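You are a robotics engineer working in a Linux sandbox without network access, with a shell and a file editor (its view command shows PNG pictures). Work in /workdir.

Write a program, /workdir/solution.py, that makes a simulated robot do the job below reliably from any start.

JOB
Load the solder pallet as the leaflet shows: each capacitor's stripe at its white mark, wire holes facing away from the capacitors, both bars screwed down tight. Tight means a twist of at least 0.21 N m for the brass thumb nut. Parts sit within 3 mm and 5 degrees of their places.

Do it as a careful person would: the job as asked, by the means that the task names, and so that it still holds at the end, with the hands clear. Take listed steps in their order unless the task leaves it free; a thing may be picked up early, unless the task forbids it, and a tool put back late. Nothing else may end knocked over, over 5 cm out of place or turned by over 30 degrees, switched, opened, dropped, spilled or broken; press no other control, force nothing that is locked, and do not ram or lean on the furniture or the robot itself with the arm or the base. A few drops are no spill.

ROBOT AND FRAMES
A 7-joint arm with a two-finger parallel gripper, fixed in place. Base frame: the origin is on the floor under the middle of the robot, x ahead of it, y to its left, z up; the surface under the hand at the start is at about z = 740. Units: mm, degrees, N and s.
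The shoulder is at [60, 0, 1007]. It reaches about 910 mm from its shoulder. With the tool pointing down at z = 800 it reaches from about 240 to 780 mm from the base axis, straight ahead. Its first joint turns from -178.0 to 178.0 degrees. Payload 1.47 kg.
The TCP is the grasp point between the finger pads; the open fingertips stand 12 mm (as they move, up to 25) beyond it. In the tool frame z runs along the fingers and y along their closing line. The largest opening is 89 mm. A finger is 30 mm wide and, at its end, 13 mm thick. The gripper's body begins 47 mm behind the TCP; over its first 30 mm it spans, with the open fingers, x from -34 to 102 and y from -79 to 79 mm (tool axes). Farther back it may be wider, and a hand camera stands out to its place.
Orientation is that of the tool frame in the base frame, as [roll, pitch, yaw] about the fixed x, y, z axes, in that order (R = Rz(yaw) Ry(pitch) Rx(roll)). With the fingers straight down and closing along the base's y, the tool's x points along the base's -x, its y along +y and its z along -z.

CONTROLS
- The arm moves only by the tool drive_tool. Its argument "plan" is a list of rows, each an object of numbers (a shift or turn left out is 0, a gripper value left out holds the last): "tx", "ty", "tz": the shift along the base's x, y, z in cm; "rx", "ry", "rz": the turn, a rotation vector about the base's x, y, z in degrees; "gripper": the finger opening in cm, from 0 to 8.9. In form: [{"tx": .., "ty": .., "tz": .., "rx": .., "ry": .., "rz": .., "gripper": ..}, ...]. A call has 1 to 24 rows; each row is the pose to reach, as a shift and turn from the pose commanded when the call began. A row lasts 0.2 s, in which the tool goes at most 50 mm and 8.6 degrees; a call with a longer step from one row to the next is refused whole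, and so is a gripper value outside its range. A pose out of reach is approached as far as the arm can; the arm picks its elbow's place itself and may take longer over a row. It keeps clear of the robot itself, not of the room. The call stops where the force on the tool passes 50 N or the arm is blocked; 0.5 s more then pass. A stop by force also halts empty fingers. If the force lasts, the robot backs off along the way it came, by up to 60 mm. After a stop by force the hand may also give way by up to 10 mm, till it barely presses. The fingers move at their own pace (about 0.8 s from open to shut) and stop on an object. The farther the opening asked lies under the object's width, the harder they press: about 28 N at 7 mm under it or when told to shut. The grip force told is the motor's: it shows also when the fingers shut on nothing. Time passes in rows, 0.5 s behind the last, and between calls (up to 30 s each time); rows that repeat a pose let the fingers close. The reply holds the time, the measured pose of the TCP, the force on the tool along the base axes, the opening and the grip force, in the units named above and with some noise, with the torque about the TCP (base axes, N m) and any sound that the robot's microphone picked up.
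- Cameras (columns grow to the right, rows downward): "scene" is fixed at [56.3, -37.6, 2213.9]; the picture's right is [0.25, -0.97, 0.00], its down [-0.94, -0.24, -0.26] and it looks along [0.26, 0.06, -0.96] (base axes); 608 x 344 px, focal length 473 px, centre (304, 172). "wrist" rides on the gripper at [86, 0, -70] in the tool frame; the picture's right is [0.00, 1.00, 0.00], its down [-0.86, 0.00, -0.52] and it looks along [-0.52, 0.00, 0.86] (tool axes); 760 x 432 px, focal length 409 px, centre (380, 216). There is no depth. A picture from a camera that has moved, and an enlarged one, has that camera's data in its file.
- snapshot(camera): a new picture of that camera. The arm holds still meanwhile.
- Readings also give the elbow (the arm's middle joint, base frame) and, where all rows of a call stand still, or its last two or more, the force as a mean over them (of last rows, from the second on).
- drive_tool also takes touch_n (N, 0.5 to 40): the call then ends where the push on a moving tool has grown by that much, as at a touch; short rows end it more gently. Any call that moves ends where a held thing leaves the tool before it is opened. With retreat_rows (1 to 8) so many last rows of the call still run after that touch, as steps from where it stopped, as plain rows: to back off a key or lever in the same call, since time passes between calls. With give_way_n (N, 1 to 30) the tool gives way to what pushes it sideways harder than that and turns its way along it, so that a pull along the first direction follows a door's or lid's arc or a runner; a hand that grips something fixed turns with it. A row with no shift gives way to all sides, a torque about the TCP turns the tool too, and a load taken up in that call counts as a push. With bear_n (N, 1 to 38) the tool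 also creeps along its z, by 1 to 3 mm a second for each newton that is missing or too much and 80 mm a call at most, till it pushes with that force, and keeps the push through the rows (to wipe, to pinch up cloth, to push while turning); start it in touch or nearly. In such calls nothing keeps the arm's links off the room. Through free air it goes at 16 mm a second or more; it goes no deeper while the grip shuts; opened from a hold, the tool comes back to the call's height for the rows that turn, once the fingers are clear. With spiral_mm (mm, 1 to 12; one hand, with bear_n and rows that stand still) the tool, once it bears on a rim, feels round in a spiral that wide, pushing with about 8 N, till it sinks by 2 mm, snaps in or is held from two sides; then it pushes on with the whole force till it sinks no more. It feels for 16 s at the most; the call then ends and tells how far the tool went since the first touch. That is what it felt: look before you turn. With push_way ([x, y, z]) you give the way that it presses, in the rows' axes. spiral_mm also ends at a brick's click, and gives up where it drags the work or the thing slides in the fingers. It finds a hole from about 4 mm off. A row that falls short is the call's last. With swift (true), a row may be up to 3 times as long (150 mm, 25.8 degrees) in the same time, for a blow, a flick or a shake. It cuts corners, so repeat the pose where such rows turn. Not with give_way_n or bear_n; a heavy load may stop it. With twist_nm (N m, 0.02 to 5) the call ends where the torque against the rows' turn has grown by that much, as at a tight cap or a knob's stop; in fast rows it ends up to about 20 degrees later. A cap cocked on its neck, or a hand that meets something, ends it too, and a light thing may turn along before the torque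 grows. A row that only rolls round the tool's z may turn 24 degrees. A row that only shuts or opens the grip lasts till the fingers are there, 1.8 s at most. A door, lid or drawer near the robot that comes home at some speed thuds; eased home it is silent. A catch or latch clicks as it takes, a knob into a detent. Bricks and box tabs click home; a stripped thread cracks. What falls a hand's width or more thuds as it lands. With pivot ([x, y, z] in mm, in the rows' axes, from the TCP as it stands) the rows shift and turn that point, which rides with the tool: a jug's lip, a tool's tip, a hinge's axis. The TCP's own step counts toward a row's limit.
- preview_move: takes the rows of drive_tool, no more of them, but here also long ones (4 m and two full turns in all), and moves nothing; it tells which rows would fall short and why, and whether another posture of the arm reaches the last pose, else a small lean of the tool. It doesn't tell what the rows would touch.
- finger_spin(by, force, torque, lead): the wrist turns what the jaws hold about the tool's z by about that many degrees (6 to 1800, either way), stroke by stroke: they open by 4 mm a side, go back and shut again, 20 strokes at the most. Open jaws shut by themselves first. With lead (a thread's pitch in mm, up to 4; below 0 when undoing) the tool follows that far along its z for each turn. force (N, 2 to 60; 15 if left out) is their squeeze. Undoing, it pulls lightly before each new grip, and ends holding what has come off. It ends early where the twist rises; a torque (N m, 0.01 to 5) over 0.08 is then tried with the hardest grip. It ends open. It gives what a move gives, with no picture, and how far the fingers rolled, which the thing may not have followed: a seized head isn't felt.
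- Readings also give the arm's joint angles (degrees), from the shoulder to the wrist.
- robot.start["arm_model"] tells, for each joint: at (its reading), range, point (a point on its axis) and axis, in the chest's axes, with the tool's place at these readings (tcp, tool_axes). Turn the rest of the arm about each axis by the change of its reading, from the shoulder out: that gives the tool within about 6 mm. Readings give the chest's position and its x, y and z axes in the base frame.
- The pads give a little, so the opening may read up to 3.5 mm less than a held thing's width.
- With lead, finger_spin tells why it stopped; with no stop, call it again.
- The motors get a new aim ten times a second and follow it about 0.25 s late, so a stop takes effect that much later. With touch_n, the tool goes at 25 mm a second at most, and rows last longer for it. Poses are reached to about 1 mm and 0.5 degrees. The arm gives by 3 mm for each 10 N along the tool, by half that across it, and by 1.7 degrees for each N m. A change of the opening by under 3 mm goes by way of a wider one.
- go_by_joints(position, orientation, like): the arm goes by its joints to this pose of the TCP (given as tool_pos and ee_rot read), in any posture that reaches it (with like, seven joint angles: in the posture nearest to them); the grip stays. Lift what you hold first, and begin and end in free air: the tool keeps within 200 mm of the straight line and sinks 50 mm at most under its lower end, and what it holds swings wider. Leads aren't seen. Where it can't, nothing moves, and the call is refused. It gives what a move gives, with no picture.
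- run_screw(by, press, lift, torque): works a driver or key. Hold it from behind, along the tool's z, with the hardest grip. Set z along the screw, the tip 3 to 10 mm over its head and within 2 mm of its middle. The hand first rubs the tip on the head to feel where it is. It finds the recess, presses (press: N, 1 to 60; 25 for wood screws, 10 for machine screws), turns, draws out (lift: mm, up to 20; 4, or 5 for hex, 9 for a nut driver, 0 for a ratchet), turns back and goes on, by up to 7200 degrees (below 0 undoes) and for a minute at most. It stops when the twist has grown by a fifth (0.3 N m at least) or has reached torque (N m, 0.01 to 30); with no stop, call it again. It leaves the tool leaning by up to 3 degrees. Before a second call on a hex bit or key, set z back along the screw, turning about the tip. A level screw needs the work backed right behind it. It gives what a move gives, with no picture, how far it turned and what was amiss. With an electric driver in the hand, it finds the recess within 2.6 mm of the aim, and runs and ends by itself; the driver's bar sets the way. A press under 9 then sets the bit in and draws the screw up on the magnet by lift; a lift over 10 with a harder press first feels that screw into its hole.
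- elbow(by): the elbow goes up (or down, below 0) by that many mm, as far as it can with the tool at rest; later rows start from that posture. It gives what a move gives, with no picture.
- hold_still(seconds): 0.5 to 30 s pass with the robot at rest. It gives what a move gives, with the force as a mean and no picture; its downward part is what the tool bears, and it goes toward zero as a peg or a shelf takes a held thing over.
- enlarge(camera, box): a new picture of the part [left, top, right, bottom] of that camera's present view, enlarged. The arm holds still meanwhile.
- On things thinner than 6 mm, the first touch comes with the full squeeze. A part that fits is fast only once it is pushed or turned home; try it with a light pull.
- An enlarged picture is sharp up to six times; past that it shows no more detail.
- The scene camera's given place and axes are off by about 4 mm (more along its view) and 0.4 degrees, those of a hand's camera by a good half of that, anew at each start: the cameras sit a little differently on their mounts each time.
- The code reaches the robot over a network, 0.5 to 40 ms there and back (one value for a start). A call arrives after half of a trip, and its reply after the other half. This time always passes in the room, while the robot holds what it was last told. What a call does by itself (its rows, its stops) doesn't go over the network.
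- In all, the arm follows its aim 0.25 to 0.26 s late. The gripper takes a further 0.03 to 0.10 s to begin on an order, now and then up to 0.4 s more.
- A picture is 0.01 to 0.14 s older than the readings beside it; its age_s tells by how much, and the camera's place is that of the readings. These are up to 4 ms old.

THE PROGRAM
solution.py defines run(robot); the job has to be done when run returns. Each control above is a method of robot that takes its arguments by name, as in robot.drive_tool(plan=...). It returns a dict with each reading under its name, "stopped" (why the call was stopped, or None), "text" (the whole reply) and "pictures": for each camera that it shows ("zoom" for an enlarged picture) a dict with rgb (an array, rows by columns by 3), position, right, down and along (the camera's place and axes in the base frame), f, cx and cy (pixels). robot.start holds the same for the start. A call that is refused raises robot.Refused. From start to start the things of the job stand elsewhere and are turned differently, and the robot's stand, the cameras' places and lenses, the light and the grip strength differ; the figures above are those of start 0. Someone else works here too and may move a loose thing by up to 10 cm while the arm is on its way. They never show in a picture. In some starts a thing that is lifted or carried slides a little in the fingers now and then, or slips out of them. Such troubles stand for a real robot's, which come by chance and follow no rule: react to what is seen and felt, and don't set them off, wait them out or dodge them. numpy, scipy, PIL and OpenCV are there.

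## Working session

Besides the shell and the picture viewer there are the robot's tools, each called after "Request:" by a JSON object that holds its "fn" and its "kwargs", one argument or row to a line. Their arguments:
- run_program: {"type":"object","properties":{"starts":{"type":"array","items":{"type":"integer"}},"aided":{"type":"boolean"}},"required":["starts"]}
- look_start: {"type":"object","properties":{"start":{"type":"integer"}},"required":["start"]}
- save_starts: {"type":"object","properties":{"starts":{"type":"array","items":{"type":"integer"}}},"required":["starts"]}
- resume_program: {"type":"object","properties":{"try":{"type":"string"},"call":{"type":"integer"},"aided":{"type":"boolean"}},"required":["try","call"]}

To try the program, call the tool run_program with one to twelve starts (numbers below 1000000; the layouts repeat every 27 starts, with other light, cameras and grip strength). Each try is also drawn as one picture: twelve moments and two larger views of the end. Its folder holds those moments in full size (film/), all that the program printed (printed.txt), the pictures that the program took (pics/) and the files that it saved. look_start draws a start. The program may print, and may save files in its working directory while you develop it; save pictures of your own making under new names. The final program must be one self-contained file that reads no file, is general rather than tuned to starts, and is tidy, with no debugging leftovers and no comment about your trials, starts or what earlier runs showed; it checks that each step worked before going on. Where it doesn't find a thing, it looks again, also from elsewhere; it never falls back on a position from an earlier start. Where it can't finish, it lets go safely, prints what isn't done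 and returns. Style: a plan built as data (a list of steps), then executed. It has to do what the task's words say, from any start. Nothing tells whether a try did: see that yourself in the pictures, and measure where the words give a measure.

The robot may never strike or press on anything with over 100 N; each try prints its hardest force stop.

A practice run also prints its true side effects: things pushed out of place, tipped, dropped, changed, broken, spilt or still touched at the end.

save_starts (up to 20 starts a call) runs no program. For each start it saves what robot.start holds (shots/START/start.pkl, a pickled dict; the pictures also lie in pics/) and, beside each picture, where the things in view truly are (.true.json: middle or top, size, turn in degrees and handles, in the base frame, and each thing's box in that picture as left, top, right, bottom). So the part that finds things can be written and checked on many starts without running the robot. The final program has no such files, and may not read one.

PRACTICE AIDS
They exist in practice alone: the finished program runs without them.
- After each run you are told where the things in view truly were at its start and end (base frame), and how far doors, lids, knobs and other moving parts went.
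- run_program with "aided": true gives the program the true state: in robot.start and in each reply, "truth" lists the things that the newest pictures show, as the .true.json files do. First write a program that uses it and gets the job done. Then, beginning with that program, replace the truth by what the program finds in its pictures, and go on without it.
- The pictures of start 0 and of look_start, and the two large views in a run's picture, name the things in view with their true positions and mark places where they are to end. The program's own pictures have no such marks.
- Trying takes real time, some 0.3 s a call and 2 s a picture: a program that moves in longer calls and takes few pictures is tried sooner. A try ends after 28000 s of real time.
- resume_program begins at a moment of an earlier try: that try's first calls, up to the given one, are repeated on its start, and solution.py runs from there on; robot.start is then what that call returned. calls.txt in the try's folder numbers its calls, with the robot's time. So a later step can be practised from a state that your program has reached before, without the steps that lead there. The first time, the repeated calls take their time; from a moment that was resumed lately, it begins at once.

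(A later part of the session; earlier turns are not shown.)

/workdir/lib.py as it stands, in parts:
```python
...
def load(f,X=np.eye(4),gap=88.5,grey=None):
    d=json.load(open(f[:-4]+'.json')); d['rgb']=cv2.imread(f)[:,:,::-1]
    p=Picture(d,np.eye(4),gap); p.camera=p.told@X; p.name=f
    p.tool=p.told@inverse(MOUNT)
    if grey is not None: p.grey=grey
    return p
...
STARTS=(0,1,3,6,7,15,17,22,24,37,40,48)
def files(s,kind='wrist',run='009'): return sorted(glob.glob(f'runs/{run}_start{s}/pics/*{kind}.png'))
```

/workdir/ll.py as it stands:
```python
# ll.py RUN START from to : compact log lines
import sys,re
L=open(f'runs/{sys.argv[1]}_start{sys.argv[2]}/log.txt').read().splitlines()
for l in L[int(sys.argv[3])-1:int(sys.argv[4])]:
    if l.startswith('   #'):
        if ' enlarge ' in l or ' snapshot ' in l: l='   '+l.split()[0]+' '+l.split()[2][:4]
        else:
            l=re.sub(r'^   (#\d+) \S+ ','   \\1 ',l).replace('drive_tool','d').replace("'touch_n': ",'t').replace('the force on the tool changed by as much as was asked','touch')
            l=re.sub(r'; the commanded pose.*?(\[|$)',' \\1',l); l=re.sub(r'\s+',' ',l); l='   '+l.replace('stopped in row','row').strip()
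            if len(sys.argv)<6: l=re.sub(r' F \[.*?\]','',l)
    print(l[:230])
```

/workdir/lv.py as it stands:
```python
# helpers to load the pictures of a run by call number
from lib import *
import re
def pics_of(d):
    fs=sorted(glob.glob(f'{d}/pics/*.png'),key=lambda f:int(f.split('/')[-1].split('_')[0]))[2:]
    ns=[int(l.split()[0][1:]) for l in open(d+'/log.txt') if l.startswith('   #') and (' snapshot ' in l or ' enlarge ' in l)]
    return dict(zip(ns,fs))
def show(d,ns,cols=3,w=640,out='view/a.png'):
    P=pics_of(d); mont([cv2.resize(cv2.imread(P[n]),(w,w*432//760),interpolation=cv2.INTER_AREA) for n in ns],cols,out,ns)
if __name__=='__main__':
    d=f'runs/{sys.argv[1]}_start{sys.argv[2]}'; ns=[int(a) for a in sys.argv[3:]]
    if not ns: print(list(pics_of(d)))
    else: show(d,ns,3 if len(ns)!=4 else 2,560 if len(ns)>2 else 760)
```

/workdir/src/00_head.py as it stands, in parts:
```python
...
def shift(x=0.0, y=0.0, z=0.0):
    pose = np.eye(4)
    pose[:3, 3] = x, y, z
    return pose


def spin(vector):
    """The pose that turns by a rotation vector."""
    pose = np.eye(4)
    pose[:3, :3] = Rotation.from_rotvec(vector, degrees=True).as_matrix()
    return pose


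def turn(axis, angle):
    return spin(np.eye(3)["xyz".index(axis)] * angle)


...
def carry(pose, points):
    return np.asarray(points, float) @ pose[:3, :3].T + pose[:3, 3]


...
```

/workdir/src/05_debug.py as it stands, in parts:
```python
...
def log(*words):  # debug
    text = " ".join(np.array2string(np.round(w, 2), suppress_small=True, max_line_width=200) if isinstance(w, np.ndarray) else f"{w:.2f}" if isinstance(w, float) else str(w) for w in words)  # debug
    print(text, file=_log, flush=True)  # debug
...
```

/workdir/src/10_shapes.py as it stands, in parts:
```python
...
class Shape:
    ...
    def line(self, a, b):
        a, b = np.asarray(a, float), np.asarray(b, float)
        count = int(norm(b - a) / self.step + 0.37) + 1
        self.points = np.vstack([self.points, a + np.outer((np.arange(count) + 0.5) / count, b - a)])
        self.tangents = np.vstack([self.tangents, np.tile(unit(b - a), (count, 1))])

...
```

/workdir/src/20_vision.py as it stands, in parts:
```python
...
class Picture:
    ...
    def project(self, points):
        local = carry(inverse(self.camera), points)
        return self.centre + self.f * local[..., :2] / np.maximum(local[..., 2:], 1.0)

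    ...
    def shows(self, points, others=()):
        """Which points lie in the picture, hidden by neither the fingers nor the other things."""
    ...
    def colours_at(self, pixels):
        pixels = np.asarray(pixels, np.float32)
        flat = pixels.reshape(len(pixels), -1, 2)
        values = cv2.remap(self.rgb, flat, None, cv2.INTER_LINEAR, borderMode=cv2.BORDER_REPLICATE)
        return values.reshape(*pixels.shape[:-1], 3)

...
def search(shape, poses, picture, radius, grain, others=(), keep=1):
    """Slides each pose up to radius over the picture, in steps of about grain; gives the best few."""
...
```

View /workdir/view/a.png

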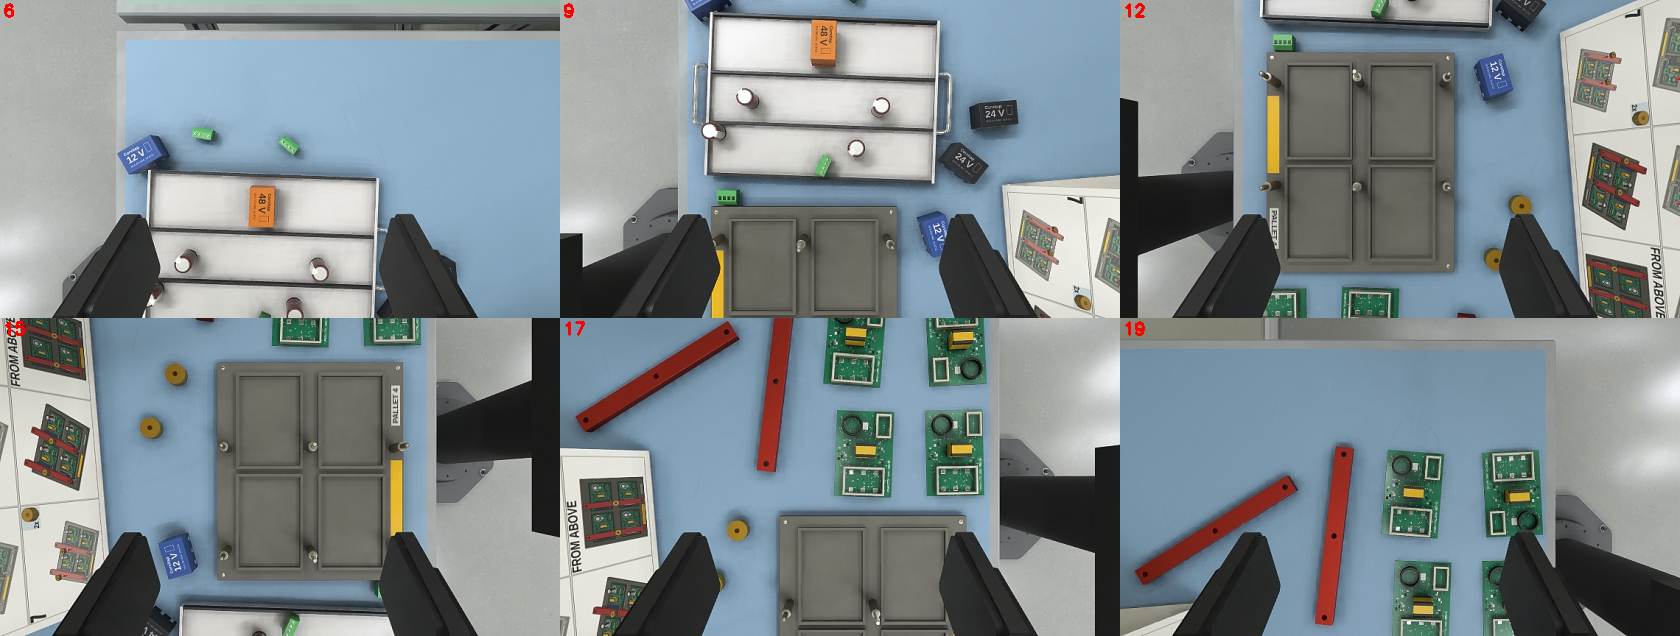

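```bash
cd /workdir
python ll.py 018 30 158 215 | grep -v "enla\|snap\| d 3 " | cut -c1-170; echo ...;  python ll.py 018 30 305 345 | grep -v "enla\|snap\| d 3 " | cut -c1-170; echo ...; python ll.py 018 30 712 802 | grep -v "enla\|snap\| d 3 " | cut -c1-170
```

```text
   #87 d 5 {t6} (365.4 -439.4 777.8 | 87.2 lean 0.3) gap 33.70 q [ -41 29 -15 113 11 39 -150]
   #88 d 2 (365.5 -439.3 778.1 | 87.3 lean 0.3) gap 25.90 q [ -41 28 -15 113 11 39 -150]
  in hand 0.79 [-0.37 -0.08  0.32] [-0.   -0.    0.14]
   #91 d 18 (420.0 -1.8 813.5 | 89.9 lean 0.4) gap 18.50 q [ -8 -4 8 151 1 34 -91] row 17: the held thing left the tool
TROUBLE the arm did not get there: stopped in row 17: the held thing left the tool; the commanded pose is now the measured one
   #92 d 2 (420.2 -2.1 822.7 | 89.9 lean 0.3) gap 18.50 q [ -8 -6 8 150 1 36 -91]
   #93 d 24 (401.5 30.8 964.9 | -60.5 lean 31.3) gap 88.80 q [-30 -45 48 151 3 51 70]
   #94 d 2 (401.5 30.7 964.7 | -60.4 lean 31.3) gap 88.80 q [-30 -45 48 151 3 51 70]
   #96 elbow 0 {'by': 300} (401.6 30.5 964.7 | -60.5 lean 31.3) gap 88.80 q [ 3 -31 18 150 -26 56 94]
   #97 d 23 (401.5 -34.0 965.7 | 59.9 lean 31.1) gap 88.80 q [ 40 -55 -57 151 -19 54 -57]
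  blob board [406. -88.] 0.51 (405.4 -113.0 740.0 | -91.6 lean 0.0)
  move 0.22 26.20 (405.3 -116.0 776.1 | 88.4 lean 0.0) -> (420.7 -2.0 787.1 | 90.0 lean 0.0)
   #99 elbow 0 {'by': 300} (401.5 -34.2 966.3 | 59.9 lean 31.1) gap 88.80 q [ -3 -31 -18 150 26 56 -93]
   #100 d 11 (405.2 -114.4 835.5 | 88.5 lean 0.1) gap 59.90 q [ -5 -7 -14 149 -3 38 -105]
  examine board 0.33 (406.3 -114.0 740.0 | -92.1 lean 0.0) free 0.09 (405.9 -112.9 742.5 | -91.5 lean 2.5)
   #102 preview_move 3 (405.2 -114.4 835.5 | 88.5 lean 0.1) gap 59.90 F None q [0] every row is in reach
   #103 d 16 (404.0 -114.8 860.3 | 8.6 lean 0.1) gap 88.90 q [-12 -11 -7 148 -2 43 -26]
   #105 preview_move 6 (404.0 -114.8 860.3 | 8.6 lean 0.1) gap 88.90 F None q [0] every row is in reach
   #106 d 24 (405.8 -112.5 860.5 | -154.8 lean 0.2) gap 88.90 q [-28 -11 10 148 2 43 135]
   #107 d 8 (406.8 -113.1 861.2 | 168.4 lean 0.2) gap 88.90 q [-31 -11 13 147 3 43 171]
  study board 0.34 (405.6 -113.0 740.0 | -91.5 lean 0.0) free 0.78 (405.1 -112.0 748.4 | -90.4 lean 8.2)
  sits the near right pocket [ -15.69 -112.92   -2.55] [ 8.18  0.22 -0.3 ]
  move 4.52 26.20 (405.2 -120.1 783.8 | 89.6 lean 8.2) -> (363.0 -460.0 776.1 | -180.0 lean 0.0)
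   #109 preview_move 9 (406.8 -113.1 861.2 | 168.4 lean 0.2) gap 88.90 F None q [0] every row is in reach
   #110 d 24 (405.1 -116.3 838.7 | -28.8 lean 4.5) gap 34.40 q [-17 -6 -3 147 6 41 4]
   #111 d 21 (404.2 -119.3 804.2 | 89.8 lean 8.1) gap 34.40 q [ -11 0 -11 147 13 36 -122]
   #114 d 6 {t6} (404.5 -120.0 783.1 | 89.8 lean 8.1) gap 34.40 q [ -11 4 -11 148 15 33 -125]
   #115 d 2 (404.3 -120.4 783.3 | 89.8 lean 8.1) gap 25.90 q [ -11 4 -11 148 15 33 -125]
   #117 d 24 (381.9 -318.6 835.2 | -67.5 lean 3.7) gap 25.90 q [-22 11 -24 128 10 45 15]
   #118 d 20 (363.2 -458.7 816.3 | -179.9 lean 0.1) gap 25.90 q [-24 32 -37 108 24 49 107]
  hold 0.75 0.86 0.53 [-0.26 -0.04  0.77] [-0.  -0.1 -0. ]
   #120 d 4 (364.1 -462.4 789.9 | -179.9 lean 0.1) gap 25.90 q [-25 35 -35 107 27 46 106]
   #121 d 15 {t4} (364.4 -461.9 775.9 | -179.9 lean 0.0) gap 25.90 q [-26 36 -34 107 28 45 105] row 12: touch
   #122 d 2 (364.4 -461.9 775.9 | -179.9 lean 0.0) gap 34.10 q [-26 36 -34 107 28 45 105]
   #123 d 6 (362.6 -461.4 836.3 | -179.9 lean 0.0) gap 34.10 q [-23 30 -38 106 23 52 108]
  move 0.00 26.20 (364.0 -461.9 776.1 | -180.0 lean 0.0) -> (420.7 -2.0 787.1 | 90.0 lean 0.0)
   #124 elbow 0 {'by': 300} (362.7 -461.2 836.2 | -179.9 lean 0.0) gap 34.10 q [-31 27 -29 107 17 50 112]
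   #125 d 6 (364.3 -462.1 836.2 | -179.9 lean 0.0) gap 59.90 q [-31 28 -29 106 17 50 112]
  examine board 0.81 (360.2 -461.8 740.0 | 0.1 lean 0.0) free 0.05 (360.5 -461.8 739.3 | 0.1 lean 0.3)
  sits the near right pocket [ -60.54 -462.72  -11.  ] [ 0.    0.   90.16]
  move 0.00 26.20 (363.2 -461.7 776.1 | -179.9 lean 0.0) -> (420.7 -2.0 787.1 | 90.0 lean 0.0)
   #127 d 8 (363.1 -461.2 795.0 | -179.9 lean 0.3) gap 33.80 q [-32 32 -27 108 20 45 110]
   #128 d 5 {t6} (363.2 -461.3 776.0 | -179.9 lean 0.2) gap 33.80 q [-33 34 -26 108 22 43 109]
   #129 d 2 (363.5 -461.1 777.3 | -179.9 lean 0.3) gap 26.10 q [-32 34 -26 108 22 43 109]
  in hand 0.83 [-0.49  0.   -0.14] [-0.   -0.    0.03]
...
   #193 d 2 (357.1 -461.6 776.4 | -150.3 lean 0.2) gap 50.00 q [-37 32 -22 109 18 42 81]
  in hand 0.81 [-0.22 -0.06  0.26] [0.   0.   0.13]
   #196 d 21 (458.9 -173.6 862.4 | -115.7 lean 0.3) gap 42.20 q [-10 2 -13 133 0 45 92] row 12: the held thing left the tool
TROUBLE the arm did not get there: stopped in row 12: the held thing left the tool; the commanded pose is now the measured one
   #197 d 11 (451.1 -144.7 966.4 | -84.6 lean 31.4) gap 88.90 q [ -6 -15 -1 138 -38 56 100]
   #199 d 23 (429.7 -194.3 964.7 | 36.4 lean 30.8) gap 88.90 q [ 30 -38 -65 139 -7 47 -65]
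  blob blue relay [ 403. -354.] 0.53 (408.6 -358.7 740.0 | 37.4 lean 0.0)
  move 1.96 50 (408.6 -358.7 776.9 | 37.4 lean 0.0) -> (532.5 38.1 789.5 | -90.2 lean 0.0)
   #201 elbow 0 {'by': 300} (429.8 -194.3 965.3 | 36.5 lean 30.8) gap 88.90 q [ 4 -20 -42 139 22 50 -87]
   #202 d 10 (407.8 -361.2 835.5 | 37.3 lean 0.4) gap 59.80 q [ -2 23 -46 119 23 47 -100]
  examine blue relay 0.87 (408.8 -358.7 740.0 | 37.4 lean 0.0) free 0.01 (408.6 -358.8 739.5 | 37.3 lean 0.1)
  sits its seat on the far right board [-123.65 -396.77  -12.6 ] [ -0.    -0.   -52.45]
  move 1.80 50 (408.8 -358.7 776.9 | 37.4 lean 0.0) -> (532.5 38.1 789.5 | -90.2 lean 0.0)
   #204 elbow 0 {'by': 300} (408.0 -360.9 835.5 | 37.3 lean 0.3) gap 59.80 q [-11 20 -37 119 17 46 -96]
   #205 d 8 (406.6 -357.2 797.9 | 37.3 lean 0.1) gap 58.20 q [-12 24 -35 121 20 40 -98]
   #210 d 5 {t6} (409.0 -358.5 777.4 | 37.3 lean 0.1) gap 58.20 q [-14 27 -33 121 23 38 -99]
   #211 d 2 (409.0 -358.7 778.6 | 37.3 lean 0.1) gap 50.10 q [-14 27 -33 121 23 38 -99]
  in hand 0.69 [0.36 0.13 0.2 ] [ 0.    0.   -0.12]
   #215 elbow 0 {'by': 300} (408.7 -359.4 861.4 | 37.3 lean 0.1) gap 50.10 q [-10 17 -38 118 13 49 -92]
   #216 d 24 (533.1 38.4 813.8 | -90.0 lean 0.4) gap 50.10 q [ 31 16 -27 127 12 40 86]
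   #217 d 1 (533.3 38.4 814.1 | -89.9 lean 0.4) gap 50.10 q [ 31 16 -27 127 12 40 86]
  hold 0.30 0.82 2.60 [-0.49 -0.08  3.02] [ 0.   -0.54 -0.  ]
  SLID
  carrier 0.88 [-0.01  0.83] -0.00
   #220 d 4 (532.7 38.6 802.8 | -90.4 lean 0.4) gap 50.10 q [ 31 18 -26 127 12 38 87]
...
   #477 d 2 (357.9 -466.7 778.9 | 58.9 lean 0.1) gap 22.00 q [ -73 32 17 108 -13 42 -107]
  in hand 0.54 [-1.   -0.05  0.1 ] [-0.  0. -0.]
   #480 d 18 (436.2 -54.8 835.7 | 117.8 lean 0.4) gap 13.50 q [ -54 -6 47 146 6 39 -131] row 14: the held thing left the tool
TROUBLE the arm did not get there: stopped in row 14: the held thing left the tool; the commanded pose is now the measured one
   #481 elbow 0 {'by': 300} (435.8 -57.1 835.8 | 117.4 lean 0.4) gap 13.50 q [ -55 -6 46 146 6 39 -131]
   #482 d 24 (424.9 -25.8 945.9 | -37.1 lean 26.5) gap 88.70 q [-64 -62 66 147 38 58 13]
   #483 d 7 (423.0 -21.2 965.6 | -68.4 lean 31.1) gap 88.70 q [-66 -72 66 145 42 63 38]
   #485 elbow 0 {'by': 300} (423.0 -21.0 965.5 | -68.4 lean 31.1) gap 88.70 q [-63 -67 65 146 37 60 42]
   #486 d 23 (412.5 -84.1 966.0 | 51.4 lean 31.1) gap 88.70 q [ -56 -27 23 145 46 67 -108]
  blob capacitor [ 374. -244.] 0.58 (385.4 -245.5 750.9 | -67.4 lean 90.0)
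  move 12.99 22 (356.6 -257.5 771.0 | 22.6 lean 50.0) -> (360.0 -439.9 771.1 | 90.0 lean 40.0)
   #488 preview_move 3 (412.5 -84.1 966.0 | 51.4 lean 31.1) gap 88.70 F None q [0] every row is in reach
   #489 preview_move 3 (412.5 -84.1 966.0 | 51.4 lean 31.1) gap 88.70 F None q [0] every row is in reach
   #490 d 11 (312.9 -274.5 825.4 | 23.0 lean 50.0) gap 59.90 q [ -71 5 0 147 65 58 -146]
  examine capacitor 0.54 (385.7 -245.1 750.9 | -67.9 lean 90.0) free 0.04 (385.7 -245.1 749.8 | -68.1 lean 86.9)
   #492 preview_move 3 (312.9 -274.5 825.4 | 23.0 lean 50.0) gap 59.90 F None q [0] every row is in reach
   #493 d 2 (314.0 -272.7 851.8 | 23.0 lean 50.0) gap 59.90 q [ -71 0 0 147 62 60 -141]
   #494 d 18 (281.8 -253.2 850.9 | 106.5 lean 50.3) gap 88.70 q [ 6 -60 -92 157 -18 38 -166]
   #496 preview_move 2 (281.8 -253.2 850.9 | 106.5 lean 50.3) gap 88.70 F None q [0] every row is in reach
   #497 d 2 (282.7 -252.7 857.8 | 106.5 lean 50.3) gap 88.70 q [ 5 -61 -91 157 -19 39 -164]
   #498 elbow 0 {'by': 300} (282.6 -252.6 857.7 | 106.4 lean 50.3) gap 88.70 q [ 5 -53 -88 157 -5 37 -174]
   #499 d 14 (382.3 -313.5 851.1 | 103.2 lean 49.9) gap 88.70 q [ 88 -58 -123 82 -14 102 -134]
  study capacitor 0.43 (385.8 -245.1 750.9 | -68.5 lean 90.0) free 0.58 (386.0 -245.0 749.8 | -68.5 lean 88.9)
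  sits its seat on the near right board [ -52.62 -206.88   -2.81] [ 16.89 -87.76  16.77]
  move 12.73 22 (360.7 -254.9 772.2 | -158.5 lean 28.9) -> (360.0 -438.1 767.6 | -90.0 lean 60.0)
   #501 preview_move 8 (382.3 -313.5 851.1 | 103.2 lean 49.9) gap 88.70 F None q [0] every row is in reach
   #502 preview_move 7 (382.3 -313.5 851.1 | 103.2 lean 49.9) gap 88.70 F None q [0] every row is in reach
   #503 elbow 0 {'by': 300} (383.9 -312.3 851.8 | 103.4 lean 50.1) gap 88.70 q [ 111 -44 -159 82 8 102 -152]
   #504 d 24 (367.5 -278.6 851.8 | -53.9 lean 28.1) gap 30.00 q [ 96 -11 -149 127 23 59 -10]
   #505 d 20 (360.7 -255.7 795.6 | -158.7 lean 29.1) gap 30.00 q [ 93 -5 -142 148 56 30 60]
   #507 d 6 {t6} (360.7 -254.7 770.1 | -158.7 lean 29.1) gap 30.00 q [ 97 -10 -145 148 59 25 55]
   #508 d 2 (360.2 -254.4 770.1 | -158.7 lean 29.1) gap 21.50 q [ 97 -10 -145 148 59 25 55]
   #511 elbow 0 {'by': 300} (358.0 -255.4 856.0 | -158.7 lean 29.1) gap 21.50 q [ 92 9 -144 148 53 43 66]
   #512 d 21 (362.6 -438.6 850.1 | -90.5 lean 59.9) gap 14.10 q [ 30 66 -81 143 -32 -18 105] row 18: the held thing left the tool
TROUBLE the arm did not get there: stopped in row 18: the held thing left the tool; the commanded pose is now the measured one
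   #513 elbow 0 {'by': 300} (362.7 -438.7 850.4 | -90.6 lean 59.8) gap 14.10 q [ 1 39 -32 133 70 -37 -4]
   #514 d 11 (377.4 -406.8 965.1 | -115.1 lean 31.1) gap 88.30 q [-31 32 -8 79 151 -65 -91]
   #516 d 23 (335.6 -431.4 965.0 | -17.8 lean 23.5) gap 88.30 q [-105 85 118 89 97 -94 -175]
TROUBLE the arm did not get there: None
   #517 elbow 0 {'by': 300} (335.9 -431.0 964.9 | -17.8 lean 23.4) gap 88.30 q [-105 85 118 89 97 -94 -175]
   #518 d 18 (376.7 -214.2 966.9 | -98.5 lean 31.2) gap 88.30 q [-80 28 84 120 120 -78 -52]
   #520 elbow 0 {'by': 300} (376.4 -213.4 967.2 | -98.2 lean 31.1) gap 88.30 q [-45 9 37 117 138 -64 -68]
   #521 d 23 (341.2 -260.5 965.2 | 13.5 lean 28.7) gap 88.30 q [-108 95 127 124 107 -95 -175]
  blob capacitor [ 415. -387.] 0.22 (403.0 -383.1 750.9 | 88.8 lean 90.0)
  blob capacitor [ 414. -387.] 0.24 (403.1 -387.3 750.9 | 98.0 lean 90.0)
   #523 elbow 0 {'by': 300} (341.2 -260.6 965.2 | 13.6 lean 28.8) gap 88.30 q [-108 96 127 123 107 -95 -176]
   #524 d 21 (525.6 -312.8 1055.5 | -90.1 lean 31.2) gap 88.30 q [-41 49 54 50 112 -93 -95]
   #526 elbow 0 {'by': 300} (525.6 -312.9 1055.8 | -90.0 lean 31.2) gap 88.30 q [-38 46 43 48 119 -90 -98]
   #527 d 10 (526.3 -102.8 1054.7 | -90.2 lean 31.1) gap 88.30 q [-23 36 46 71 126 -94 -69]
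   #529 elbow 0 {'by': 300} (526.2 -102.9 1055.0 | -90.3 lean 31.2) gap 88.30 q [-13 32 28 70 135 -90 -74]
   #530 d 10 (525.8 66.7 1052.4 | -89.8 lean 31.2) gap 88.30 q [ 37 45 -37 51 174 -95 -83]
TROUBLE the arm did not get there: None
   #531 elbow 0 {'by': 300} (525.8 66.2 1052.4 | -89.9 lean 31.2) gap 88.30 q [ 37 45 -37 51 174 -95 -83]
   #532 d 24 (524.7 64.7 1054.9 | 90.1 lean 31.5) gap 88.30 q [ 36 44 -33 52 171 -95 99]
   #533 d 24 (524.4 63.2 1055.5 | 9.4 lean 31.2) gap 88.30 q [ 38 45 -41 52 176 -94 175]
   #534 d 12 (378.6 -217.4 970.2 | 0.6 lean 31.2) gap 88.30 q [ 41 14 -60 113 158 -56 172]
   #536 elbow 0 {'by': 300} (378.7 -217.2 970.2 | 0.6 lean 31.2) gap 88.30 q [ 41 14 -60 113 158 -56 172]
   #537 d 24 (377.5 -216.4 968.1 | 177.5 lean 31.2) gap 88.30 q [ 17 9 -31 115 148 -59 5]
   #538 d 24 (376.9 -216.8 968.3 | -5.6 lean 31.5) gap 88.30 q [ 0 8 -12 115 145 -60 -168]
   #539 d 13 (342.9 -254.1 964.2 | 18.3 lean 23.3) gap 88.30 q [-107 90 124 125 106 -94 -176]
  blob capacitor [ 415. -387.] 0.24 (403.1 -388.0 750.9 | 98.6 lean 90.0)
  blob capacitor [ 410. -388.] 0.18 (414.5 -412.9 750.9 | -178.4 lean 90.0)
  blob capacitor [ 428. -387.] 0.17 (432.0 -383.6 750.9 | -81.1 lean 90.0)
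   #541 elbow 0 {'by': 300} (343.2 -253.4 964.5 | 18.3 lean 23.0) gap 88.30 q [-107 89 124 125 106 -94 -175]
   #542 d 21 (526.1 -313.7 1055.4 | -90.0 lean 31.1) gap 88.30 q [-42 49 55 49 110 -93 -95]
   #544 elbow 0 {'by': 300} (526.1 -313.6 1055.4 | -90.0 lean 31.1) gap 88.30 q [-42 49 55 50 110 -93 -95]
   #545 d 10 (525.8 -102.4 1056.2 | -89.8 lean 31.1) gap 88.30 q [-23 36 46 71 126 -95 -69]
   #547 elbow 0 {'by': 300} (525.8 -102.7 1056.6 | -89.8 lean 31.1) gap 88.30 q [-17 33 36 70 132 -92 -72]
   #548 d 10 (525.8 64.9 1053.4 | -90.2 lean 31.3) gap 88.30 q [ 37 44 -37 51 174 -95 -82]
TROUBLE the arm did not get there: None
   #549 elbow 0 {'by': 300} (525.9 64.2 1053.9 | -90.3 lean 31.3) gap 88.30 q [ 37 44 -37 52 174 -95 -82]
   #550 d 24 (524.1 63.0 1052.3 | 89.7 lean 31.6) gap 88.30 q [ 32 41 -22 54 164 -94 104]
```

```bash
cd /workdir; python ll.py 018 28 126 142 F | grep -v "enla\|snap" | cut -c1-190; echo ...; python ll.py 018 28 178 240 F| grep -v "enla\|snap\| d 3 " | cut -c1-190; echo ....; python ll.py 018 44 728 760 F | grep -v "enla\|snap" | cut -c1-190
```

```text
   #73 d 24 (699.5 -237.7 851.1 | -71.5 lean 23.2) gap 60.30 F [0.0, 0.1, 0.0] q [-16 35 -6 96 19 28 34]
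   #74 d 21 (784.1 -336.7 823.7 | 174.0 lean 40.0) gap 60.30 F [-0.4, 0.8, -0.2] q [-18 58 -12 68 55 25 120]
  examine board 0.75 (848.1 -340.4 740.0 | -95.5 lean 0.0) free 0.03 (848.6 -340.4 739.7 | -95.4 lean 0.1)
  sits the near left pocket [ 377.18 -378.85  -11.  ] [-0.   0.  -5.5]
  move 14.17 18 (824.6 -341.1 773.0 | 174.5 lean 40.0) -> (411.7 -329.1 773.0 | -30.0 lean 40.0)
   #76 preview_move 2 (784.1 -336.7 823.7 | 174.0 lean 40.0) gap 60.30 F None q [0] every row is in reach
   #77 preview_move 6 (784.1 -336.7 823.7 | 174.0 lean 40.0) gap 60.30 F None q [0] every row is in reach
   #78 d 2 (784.9 -336.6 826.8 | 174.1 lean 40.0) gap 60.30 F [0.1, 0.5, -0.5] q [-18 58 -13 68 55 25 120]
   #79 d 8 (825.7 -340.4 798.8 | 174.5 lean 40.1) gap 26.10 F [0.1, 0.0, 0.3] q [-19 73 -15 46 50 30 130]
   #80 d 3 (823.5 -340.8 799.0 | 174.5 lean 40.0) gap 26.10 F [-0.7, 0.7, 0.1] q [-19 72 -15 47 51 30 129]
   #81 d 3 (825.6 -341.2 799.3 | 174.5 lean 40.0) gap 26.10 F [1.0, -0.8, -0.8] q [-19 73 -15 46 50 30 130]
   #82 d 3 (824.7 -340.9 799.2 | 174.5 lean 40.0) gap 26.10 F [0.6, 0.1, -0.3] q [-19 72 -15 47 50 30 129]
   #83 d 7 {t6} (824.7 -342.5 776.2 | 174.6 lean 40.2) gap 25.90 F [0.4, -0.4, 2.4] q [-20 76 -14 44 51 29 129]
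TROUBLE something is in the fingers' way at the board
   #84 d 3 (824.2 -340.7 823.1 | 174.5 lean 40.0) gap 26.70 F [0.9, 0.5, -0.4] q [-18 69 -16 48 50 31 130]
   #85 d 20 (643.5 -217.1 966.8 | -83.5 lean 31.1) gap 89.00 F [0.7, 0.8, 0.0] q [ 23 28 -43 95 -13 53 76]
...
   #109 preview_move 4 (470.5 35.2 847.3 | -90.0 lean 0.5) gap 34.40 F None q [0] every row is in reach
   #110 d 2 (470.5 35.3 849.2 | -90.0 lean 0.5) gap 34.40 F [-0.2, -0.5, -0.2] q [ -4 -1 9 139 0 41 95]
   #111 d 21 (785.0 -337.4 821.8 | -5.7 lean 50.0) gap 60.30 F [0.6, 0.3, 0.2] q [-50 63 33 78 -9 0 -30]
  examine board 0.87 (847.3 -338.8 740.0 | -95.7 lean 0.0) free 0.04 (847.5 -338.8 739.5 | -95.8 lean 0.4)
  sits the near right pocket [ 376.7  -240.44  -11.  ] [-0.    0.   -5.64]
  move 12.97 18 (825.4 -339.6 771.1 | -5.7 lean 40.0) -> (386.6 -462.7 771.1 | -60.0 lean 40.0)
   #113 preview_move 2 (785.0 -337.4 821.8 | -5.7 lean 50.0) gap 60.30 F None q [0] every row is in reach
   #114 preview_move 4 (785.0 -337.4 821.8 | -5.7 lean 50.0) gap 60.30 F None q [0] every row is in reach
   #115 d 2 (784.5 -337.3 824.9 | -5.7 lean 50.1) gap 60.30 F [0.1, 0.0, -0.3] q [-50 62 33 79 -9 0 -30]
   #116 elbow 0 {'by': 300} (784.3 -337.3 825.0 | -5.6 lean 50.3) gap 60.30 F [1.1, 0.2, -0.2] q [-42 59 27 77 33 2 -64]
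   #117 d 9 (823.8 -340.0 800.0 | -5.9 lean 39.9) gap 26.30 F [0.3, -0.5, 0.0] q [-27 70 3 50 25 24 -41]
   #119 d 7 {t6} (826.2 -339.3 776.7 | -5.9 lean 40.3) gap 26.30 F [0.4, -0.1, 4.7] q [-27 74 4 47 25 23 -41]
TROUBLE something is in the fingers' way at the board
   #121 d 17 (642.2 -215.9 967.9 | -83.2 lean 31.1) gap 88.70 F [0.3, -0.4, -0.4] q [ 37 37 -62 96 4 52 65]
   #123 elbow 0 {'by': 300} (642.4 -215.8 967.2 | -83.2 lean 31.2) gap 88.70 F [-0.2, -0.3, 0.4] q [ 20 26 -38 95 -17 53 79]
   #124 d 23 (618.4 -275.6 966.0 | 36.7 lean 31.1) gap 88.70 F [0.1, 0.9, 0.8] q [-33 23 -3 93 36 59 -90]
  move 13.54 18 (827.8 -339.8 769.3 | -5.7 lean 50.0) -> (387.7 -464.7 769.3 | -60.0 lean 50.0)
   #126 preview_move 3 (618.4 -275.6 966.0 | 36.7 lean 31.1) gap 88.70 F None q [0] every row is in reach
   #127 preview_move 4 (618.4 -275.6 966.0 | 36.7 lean 31.1) gap 88.70 F None q [0] every row is in reach
   #128 d 13 (783.4 -335.3 824.6 | -5.3 lean 49.9) gap 60.20 F [-0.1, 0.1, -0.3] q [-30 56 9 72 65 10 -83]
  examine board 0.85 (847.6 -338.4 740.0 | -95.8 lean 0.0) free 0.04 (847.7 -338.4 739.5 | -95.9 lean 0.5)
  sits the near right pocket [ 376.94 -240.07  -11.  ] [-0.    0.   -5.79]
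  move 13.30 18 (828.0 -339.4 769.3 | -5.8 lean 50.0) -> (415.3 -467.7 769.3 | -150.0 lean 50.0)
   #130 preview_move 2 (783.4 -335.3 824.6 | -5.3 lean 49.9) gap 60.20 F None q [0] every row is in reach
   #131 preview_move 6 (783.4 -335.3 824.6 | -5.3 lean 49.9) gap 60.20 F None q [0] every row is in reach
   #132 d 8 (827.8 -339.0 796.3 | -5.8 lean 50.0) gap 26.20 F [0.6, 0.0, -0.1] q [-25 70 2 54 57 15 -70]
   #133 d 8 {t6} (827.4 -340.7 772.1 | -5.7 lean 50.2) gap 26.20 F [0.7, -0.5, 2.0] q [-25 73 4 51 57 14 -71]
TROUBLE something is in the fingers' way at the board
   #135 d 18 (640.8 -216.1 966.9 | -83.4 lean 31.4) gap 88.70 F [0.7, 0.3, 0.4] q [ 44 49 -76 95 24 54 54]
   #137 elbow 0 {'by': 300} (641.0 -215.9 966.8 | -83.5 lean 31.5) gap 88.70 F [-0.3, -0.2, 0.0] q [ 18 26 -36 96 -18 53 80]
   #138 d 23 (619.6 -274.4 964.7 | 36.9 lean 30.9) gap 88.70 F [0.0, -0.6, 0.2] q [-34 23 -2 94 36 59 -90]
  move 17.34 18 (829.7 -339.6 769.0 | -5.8 lean 60.0) -> (413.8 -468.6 769.0 | -150.0 lean 60.0)
   #140 preview_move 3 (619.6 -274.4 964.7 | 36.9 lean 30.9) gap 88.70 F None q [0] every row is in reach
   #141 preview_move 7 (619.6 -274.4 964.7 | 36.9 lean 30.9) gap 88.70 F None q [0] every row is in reach
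   #142 d 14 (779.4 -334.2 823.7 | -5.4 lean 60.1) gap 60.00 F [-0.2, 0.1, -0.7] q [ -41 59 26 70 99 5 -129]
  examine board 0.83 (847.1 -334.7 740.0 | -96.6 lean 0.0) free 0.07 (847.4 -334.7 739.3 | -96.8 lean 0.5)
  sits the near right pocket [ 376.47 -236.37  -11.  ] [-0.    0.   -6.59]
  move 17.08 18 (829.2 -335.7 769.0 | -6.6 lean 60.0) -> (413.8 -468.6 769.0 | -150.0 lean 60.0)
   #144 preview_move 2 (779.4 -334.2 823.7 | -5.4 lean 60.1) gap 60.00 F None q [0] every row is in reach
   #145 preview_move 6 (779.4 -334.2 823.7 | -5.4 lean 60.1) gap 60.00 F None q [0] every row is in reach
   #146 d 9 (827.8 -336.0 795.6 | -7.1 lean 59.8) gap 25.80 F [0.5, -0.7, -0.3] q [ -31 71 19 53 81 6 -105]
   #148 d 7 {t6} (829.1 -335.2 767.5 | -7.2 lean 59.8) gap 25.80 F [-0.3, 0.3, 1.2] q [ -31 76 20 49 82 6 -107]
   #149 d 2 (830.0 -335.4 768.1 | -7.2 lean 59.7) gap 18.00 F [1.3, -0.2, 0.4] q [ -30 76 19 49 81 6 -106]
  in hand 0.82 [0.88 0.08 1.33] [ 0.    0.   -0.62]
   #152 d 24 (497.2 -440.9 889.3 | -116.6 lean 39.0) gap 18.00 F [-0.3, 0.1, -1.0] q [ 7 65 -69 76 20 73 71]
   #153 d 11 (415.4 -469.2 808.2 | -150.1 lean 59.9) gap 18.00 F [0.3, 0.1, 0.6] q [ 6 86 -74 75 20 76 99]
  hold 0.73 0.82 0.77 [-0.33 -0.05  0.66] [ 0.   -0.62 -0.  ]
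  SLID
   #155 d 4 (415.2 -467.7 782.4 | -150.1 lean 59.9) gap 18.00 F [0.0, -1.2, -0.6] q [ 6 87 -72 74 20 75 101]
....
   #478 preview_move 6 (368.2 -547.8 856.0 | 155.7 lean 0.4) gap 88.60 F None q [0] every row is in reach
   #479 preview_move 5 (368.2 -547.8 856.0 | 155.7 lean 0.4) gap 88.60 F None q [0] every row is in reach
   #480 elbow 0 {'by': 300} (368.2 -547.7 856.3 | 155.6 lean 0.4) gap 88.60 F [1.3, 0.1, -0.2] q [-45 39 -21 83 15 61 135]
   #481 d 24 (376.3 -555.6 829.6 | -45.3 lean 16.8) gap 34.40 F [-0.5, -0.4, 0.8] q [-58 55 3 56 -14 82 -8]
   #482 d 9 (378.8 -558.4 785.5 | -15.1 lean 19.9) gap 34.40 F [1.1, -0.1, -0.2] q [-58 63 6 48 -18 85 -35]
   #483 d 3 (376.7 -556.5 787.0 | -15.1 lean 19.9) gap 34.40 F [0.4, 0.5, 0.0] q [-58 62 6 50 -18 84 -35]
   #484 d 3 (377.7 -557.1 786.9 | -15.1 lean 19.9) gap 34.40 F [-1.0, -0.3, -0.2] q [-58 62 6 50 -18 84 -35]
   #485 d 4 {t6} (377.9 -555.1 771.9 | -15.1 lean 20.0) gap 34.40 F [0.5, 0.9, -0.9] q [-58 63 6 51 -18 82 -35]
   #486 d 2 (377.9 -555.0 771.8 | -15.1 lean 20.0) gap 26.20 F [0.0, 0.2, 0.4] q [-58 63 6 51 -18 82 -35]
   #487 d 3 (376.4 -555.4 780.0 | -15.1 lean 20.0) gap 26.20 F [-0.2, -0.2, 0.8] q [-58 62 6 51 -18 83 -35]
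   #488 d 22 (339.9 -490.0 807.9 | -90.3 lean 58.2) gap 26.20 F [0.0, -0.4, -0.1] q [ -29 26 -25 126 -122 30 158]
  hold 0.18 0.75 7.91 [-1.22 -0.04 -0.55] [ -0.   -23.85   0.  ]
  SLID
   #490 d 7 (340.0 -478.7 778.3 | -89.7 lean 100.9) gap 26.20 F [0.4, 0.5, -0.2] q [ -28 37 -15 130 -127 64 175] row 6: the force on the tool passed its limit at 50 N (the readings are from 
TROUBLE the arm did not get there: stopped in row 6: the force on the tool passed its limit at 50 N (the readings are from after the stop); the commanded pose is now the measured one
   #491 d 19 (339.1 -511.7 818.3 | -90.3 lean 4.3) gap 26.20 F [-0.1, -0.6, -0.6] q [-64 29 4 104 -6 43 34]
  hold 0.73 0.74 0.13 [ 0.5   0.   -0.41] [-0.    0.46  0.  ]
   #493 d 4 (338.1 -514.8 793.1 | -90.3 lean 3.6) gap 26.20 F [0.6, -0.2, -0.7] q [-64 32 4 103 -6 41 33]
   #494 d 15 {t4} (340.4 -514.2 778.8 | -90.3 lean 3.7) gap 26.20 F [-0.4, -0.4, 0.6] q [-64 34 3 103 -6 40 34] row 14: touch
   #495 d 2 (340.6 -514.1 778.7 | -90.3 lean 3.6) gap 34.10 F [0.3, -0.3, 0.5] q [-64 34 3 103 -6 40 34]
   #496 d 6 (341.0 -514.5 839.4 | -90.3 lean 3.6) gap 34.10 F [1.2, 0.3, -0.2] q [-64 28 3 102 -5 47 33]
   #497 d 11 (384.2 -522.0 963.4 | -121.1 lean 31.1) gap 88.50 F [-0.2, 0.2, 0.5] q [-40 21 -11 97 -31 56 88]
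   #499 d 23 (325.0 -551.7 966.1 | -1.2 lean 31.2) gap 88.50 F [0.1, 0.7, -0.5] q [-88 21 17 97 29 56 -86]
  move 10.04 26 (340.3 -525.0 771.2 | -90.0 lean 20.0) -> (340.0 -489.2 770.1 | -90.0 lean 58.0)
   #501 preview_move 4 (325.0 -551.7 966.1 | -1.2 lean 31.2) gap 88.50 F None q [0] every row is in reach
   #502 preview_move 4 (325.0 -551.7 966.1 | -1.2 lean 31.2) gap 88.50 F None q [0] every row is in reach
   #503 d 18 (341.6 -544.2 827.9 | -89.9 lean 19.9) gap 59.90 F [0.3, 0.2, 0.0] q [-63 55 -6 56 12 88 21]
  examine terminal block 0.45 (340.1 -522.4 746.9 | 179.1 lean 90.0) free 0.00 (340.1 -522.6 747.3 | 179.1 lean 91.3)
```

```bash
cd /workdir; for s in 28 30 42 44 49 51; do echo "== $s"; grep -v "^   #" runs/018_start$s/log.txt | awk '/^STEP/{st=$4" "$5} /^  hold/{h=$0} /SLID/{print st, h; f=1} /^  insert/{if(f) print "        ->",$0; f=0}' | cut -c1-130; done; python - <<'E'
import pickle
s=pickle.load(open('shots/0/start.pkl','rb')); print(s['arm_model'])
E
```

```text
== 28
board on   hold 0.73 0.82 0.77 [-0.33 -0.05  0.66] [ 0.   -0.62 -0.  ]
        ->   insert 0 height 0.05 [0.06 0.01] [ 0.09 -0.02  0.  ]
== 30
blue relay   hold 0.30 0.82 2.60 [-0.49 -0.08  3.02] [ 0.   -0.54 -0.  ]
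        ->   insert 0 height -0.32 [0.54 0.03] [-0.07  0.12 -0.22]
black relay   hold 0.54 0.64 0.79 [-0.91  0.18  0.78] [ 0.    0.96 -0.  ]
        ->   insert 0 height 0.11 [-0.07 -0.25] [ 0.14 -0.13 -0.15]
capacitor on   hold 0.45 0.57 3.60 [-4.89 -0.07  1.31] [-0.   -8.42 -0.  ]
        ->   insert 0 height 4.15 [1.28 0.79] [-0.03 -0.08  0.12]
capacitor on   hold 0.54 0.64 1.76 [-0.6   0.04  1.64] [-0.  4. -0.]
        ->   insert 0 height 0.12 [0.04 0.  ] [-0.19  0.2  -0.36]
capacitor on   hold 0.20 0.45 1.36 [-0.91 -0.01  2.35] [-0.    0.54  0.  ]
        ->   insert 0 height 0.09 [-0.76  0.91] [ 0.08 -0.08  0.05]
== 42
board on   hold 0.29 0.50 17.26 [-8.62  0.11 -2.63] [  0.  -22.6  -0. ]
== 44
board on   hold 0.32 0.84 4.00 [-0.01 -0.05  4.45] [ 0.    1.05 -0.  ]
        ->   insert 0 height -0.36 [ 0.79 -0.08] [-0.09 -0.12  0.09]
terminal block   hold 0.18 0.75 7.91 [-1.22 -0.04 -0.55] [ -0.   -23.85   0.  ]
terminal block   hold 0.23 0.53 2.28 [ 1.33  0.02 -1.42] [-0.   11.35  0.  ]
terminal block   hold 0.45 0.84 2.36 [-1.61 -0.04  3.6 ] [-0.    4.99 -0.  ]
        ->   insert 0 height -0.14 [-0.94 -0.66] [-0.14  0.25 -0.23]
thumb nut   hold 0.18 0.86 7.26 [ 0.58 -0.09  8.53] [ 0.    0.13 -0.  ]
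        ->   insert 0 height -0.09 [ 0.59 -0.72] [ 0.27 -0.28  0.22]
== 49
board on   hold 0.34 0.83 4.03 [-0.36 -0.09  4.88] [0.   0.57 0.  ]
        ->   insert 0 height -0.27 [-0.59  0.15] [ 0.15  0.06 -0.08]
black relay   hold 0.30 0.90 7.91 [-2.09  0.01  6.46] [-0.   -5.95 -0.  ]
        ->   insert 0 height 0.11 [ 0.27 -1.52] [-0.15 -0.06  0.11]
capacitor on   hold 0.46 0.58 3.47 [-5.02 -0.08  1.64] [-0.   -8.07 -0.  ]
        ->   insert 0 height 4.17 [ 0.74 -0.64] [ 0.02  0.33 -0.35]
== 51
bar on   hold 0.81 0.92 12.02 [ 2.29 -0.02 -0.39] [-0.    0.51 -0.  ]
        ->   insert 0 height 0.39 [0.03 0.04] [-0.16 -0.51 -0.18]
{'at': [-44.41, -15.17, 21.29, 115.05, 5.57, 79.16, 155.17], 'range': [[-175.0, 175.0], [-116.0, 118.0], [-175.0, 175.0], [-3.0, 181.0], [-175.0, 175.0], [-95.0, 178.0], [-175.0, 175.0]], 'point': [[60.0, 0.0, 0.0], [60.0, 0.0, 0.0], [5.2, 53.7, 282.8], [52.3, 34.2, 295.6], [373.9, -106.4, 307.0], [373.9, -106.4, 307.0], [442.9, -138.3, 210.0]], 'axis': [[0.0, 0.0, 1.0], [0.6998, 0.7143, 0.0], [-0.1869, 0.1831, 0.9652], [0.4017, 0.9108, -0.095], [0.8913, -0.4127, -0.1878], [0.4202, 0.9074, 0.0004], [0.0004, 0.0002, -1.0]], 'slides': [False, False, False, False, False, False, False], 'tcp': [442.9, -138.3, 60.3], 'tool_axes': [[-1.0, 0.0002, -0.0004], [0.0002, 1.0, 0.0002], [0.0004, 0.0002, -1.0]]}
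```

```bash
cd /workdir; export OMP_NUM_THREADS=1 OPENBLAS_NUM_THREADS=1
cat > t9.py <<'E'
from lv import *
import re
def setup(run,s):
    d=f'runs/{run}_start{s}'; L=open(d+'/log.txt').read()
    m=re.search(r'^mount \[(.*?)\] \[(.*?)\] \[(.*?)\] \((.*?)\| (\S+)',L,re.M); v=[np.array(g.split(),float) for g in m.groups()]
    grey=np.array(re.findall(r'^pallet .*\[(.*?)\]$',L,re.M)[-1].split(),float)
    X=shift(*v[1])@spin(v[2]); P=pics_of(d)
    def pic(n,gap=88.5):
        p=load(P[n],X,gap,grey); p.camera=shift(*-v[0])@p.camera; p.tool=shift(*-v[0])@p.tool; return p
    return pic,P,shift(*v[3])@turn('z',v[4][0]),L
if __name__=='__main__':
  ims=[]
  for s in (44,49):
    pic,P,pal,L=setup('018',s)
    m=re.findall(r'fixture False \S+ \((.*?)\| (\S+)',L)[-1]; T=shift(*map(float,m[0].split()))@turn('z',float(m[1]))@turn('x',60)
    u,v=np.meshgrid(np.arange(-220,220,.6),np.arange(200,-10,-.6)); pts=carry(T,np.stack([u,v,0*u],-1))
    best=np.zeros(u.shape+(3,),np.float32)
    for n in list(P)[2:6]:
        p=pic(n); ok=p.shows(pts.reshape(-1,3)).reshape(u.shape); c=p.colours_at(p.project(pts)); best[ok]=c[ok]
    im=best[:,:,::-1].astype(np.uint8).copy()
    for x in range(-200,201,50): cv2.putText(im,str(x),(int((x+220)/.6)-10,345),0,.4,(255,0,255)); cv2.line(im,(int((x+220)/.6),325),(int((x+220)/.6),335),(255,0,255))
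    for y in range(0,200,25): cv2.putText(im,'-'+str(y),(0,int((200-y)/.6)+4),0,.4,(255,0,255))
    ims.append(im)
  cv2.imwrite('view/a.png',np.hstack(ims))
E
python t9.py
```

```text
(no output)
```

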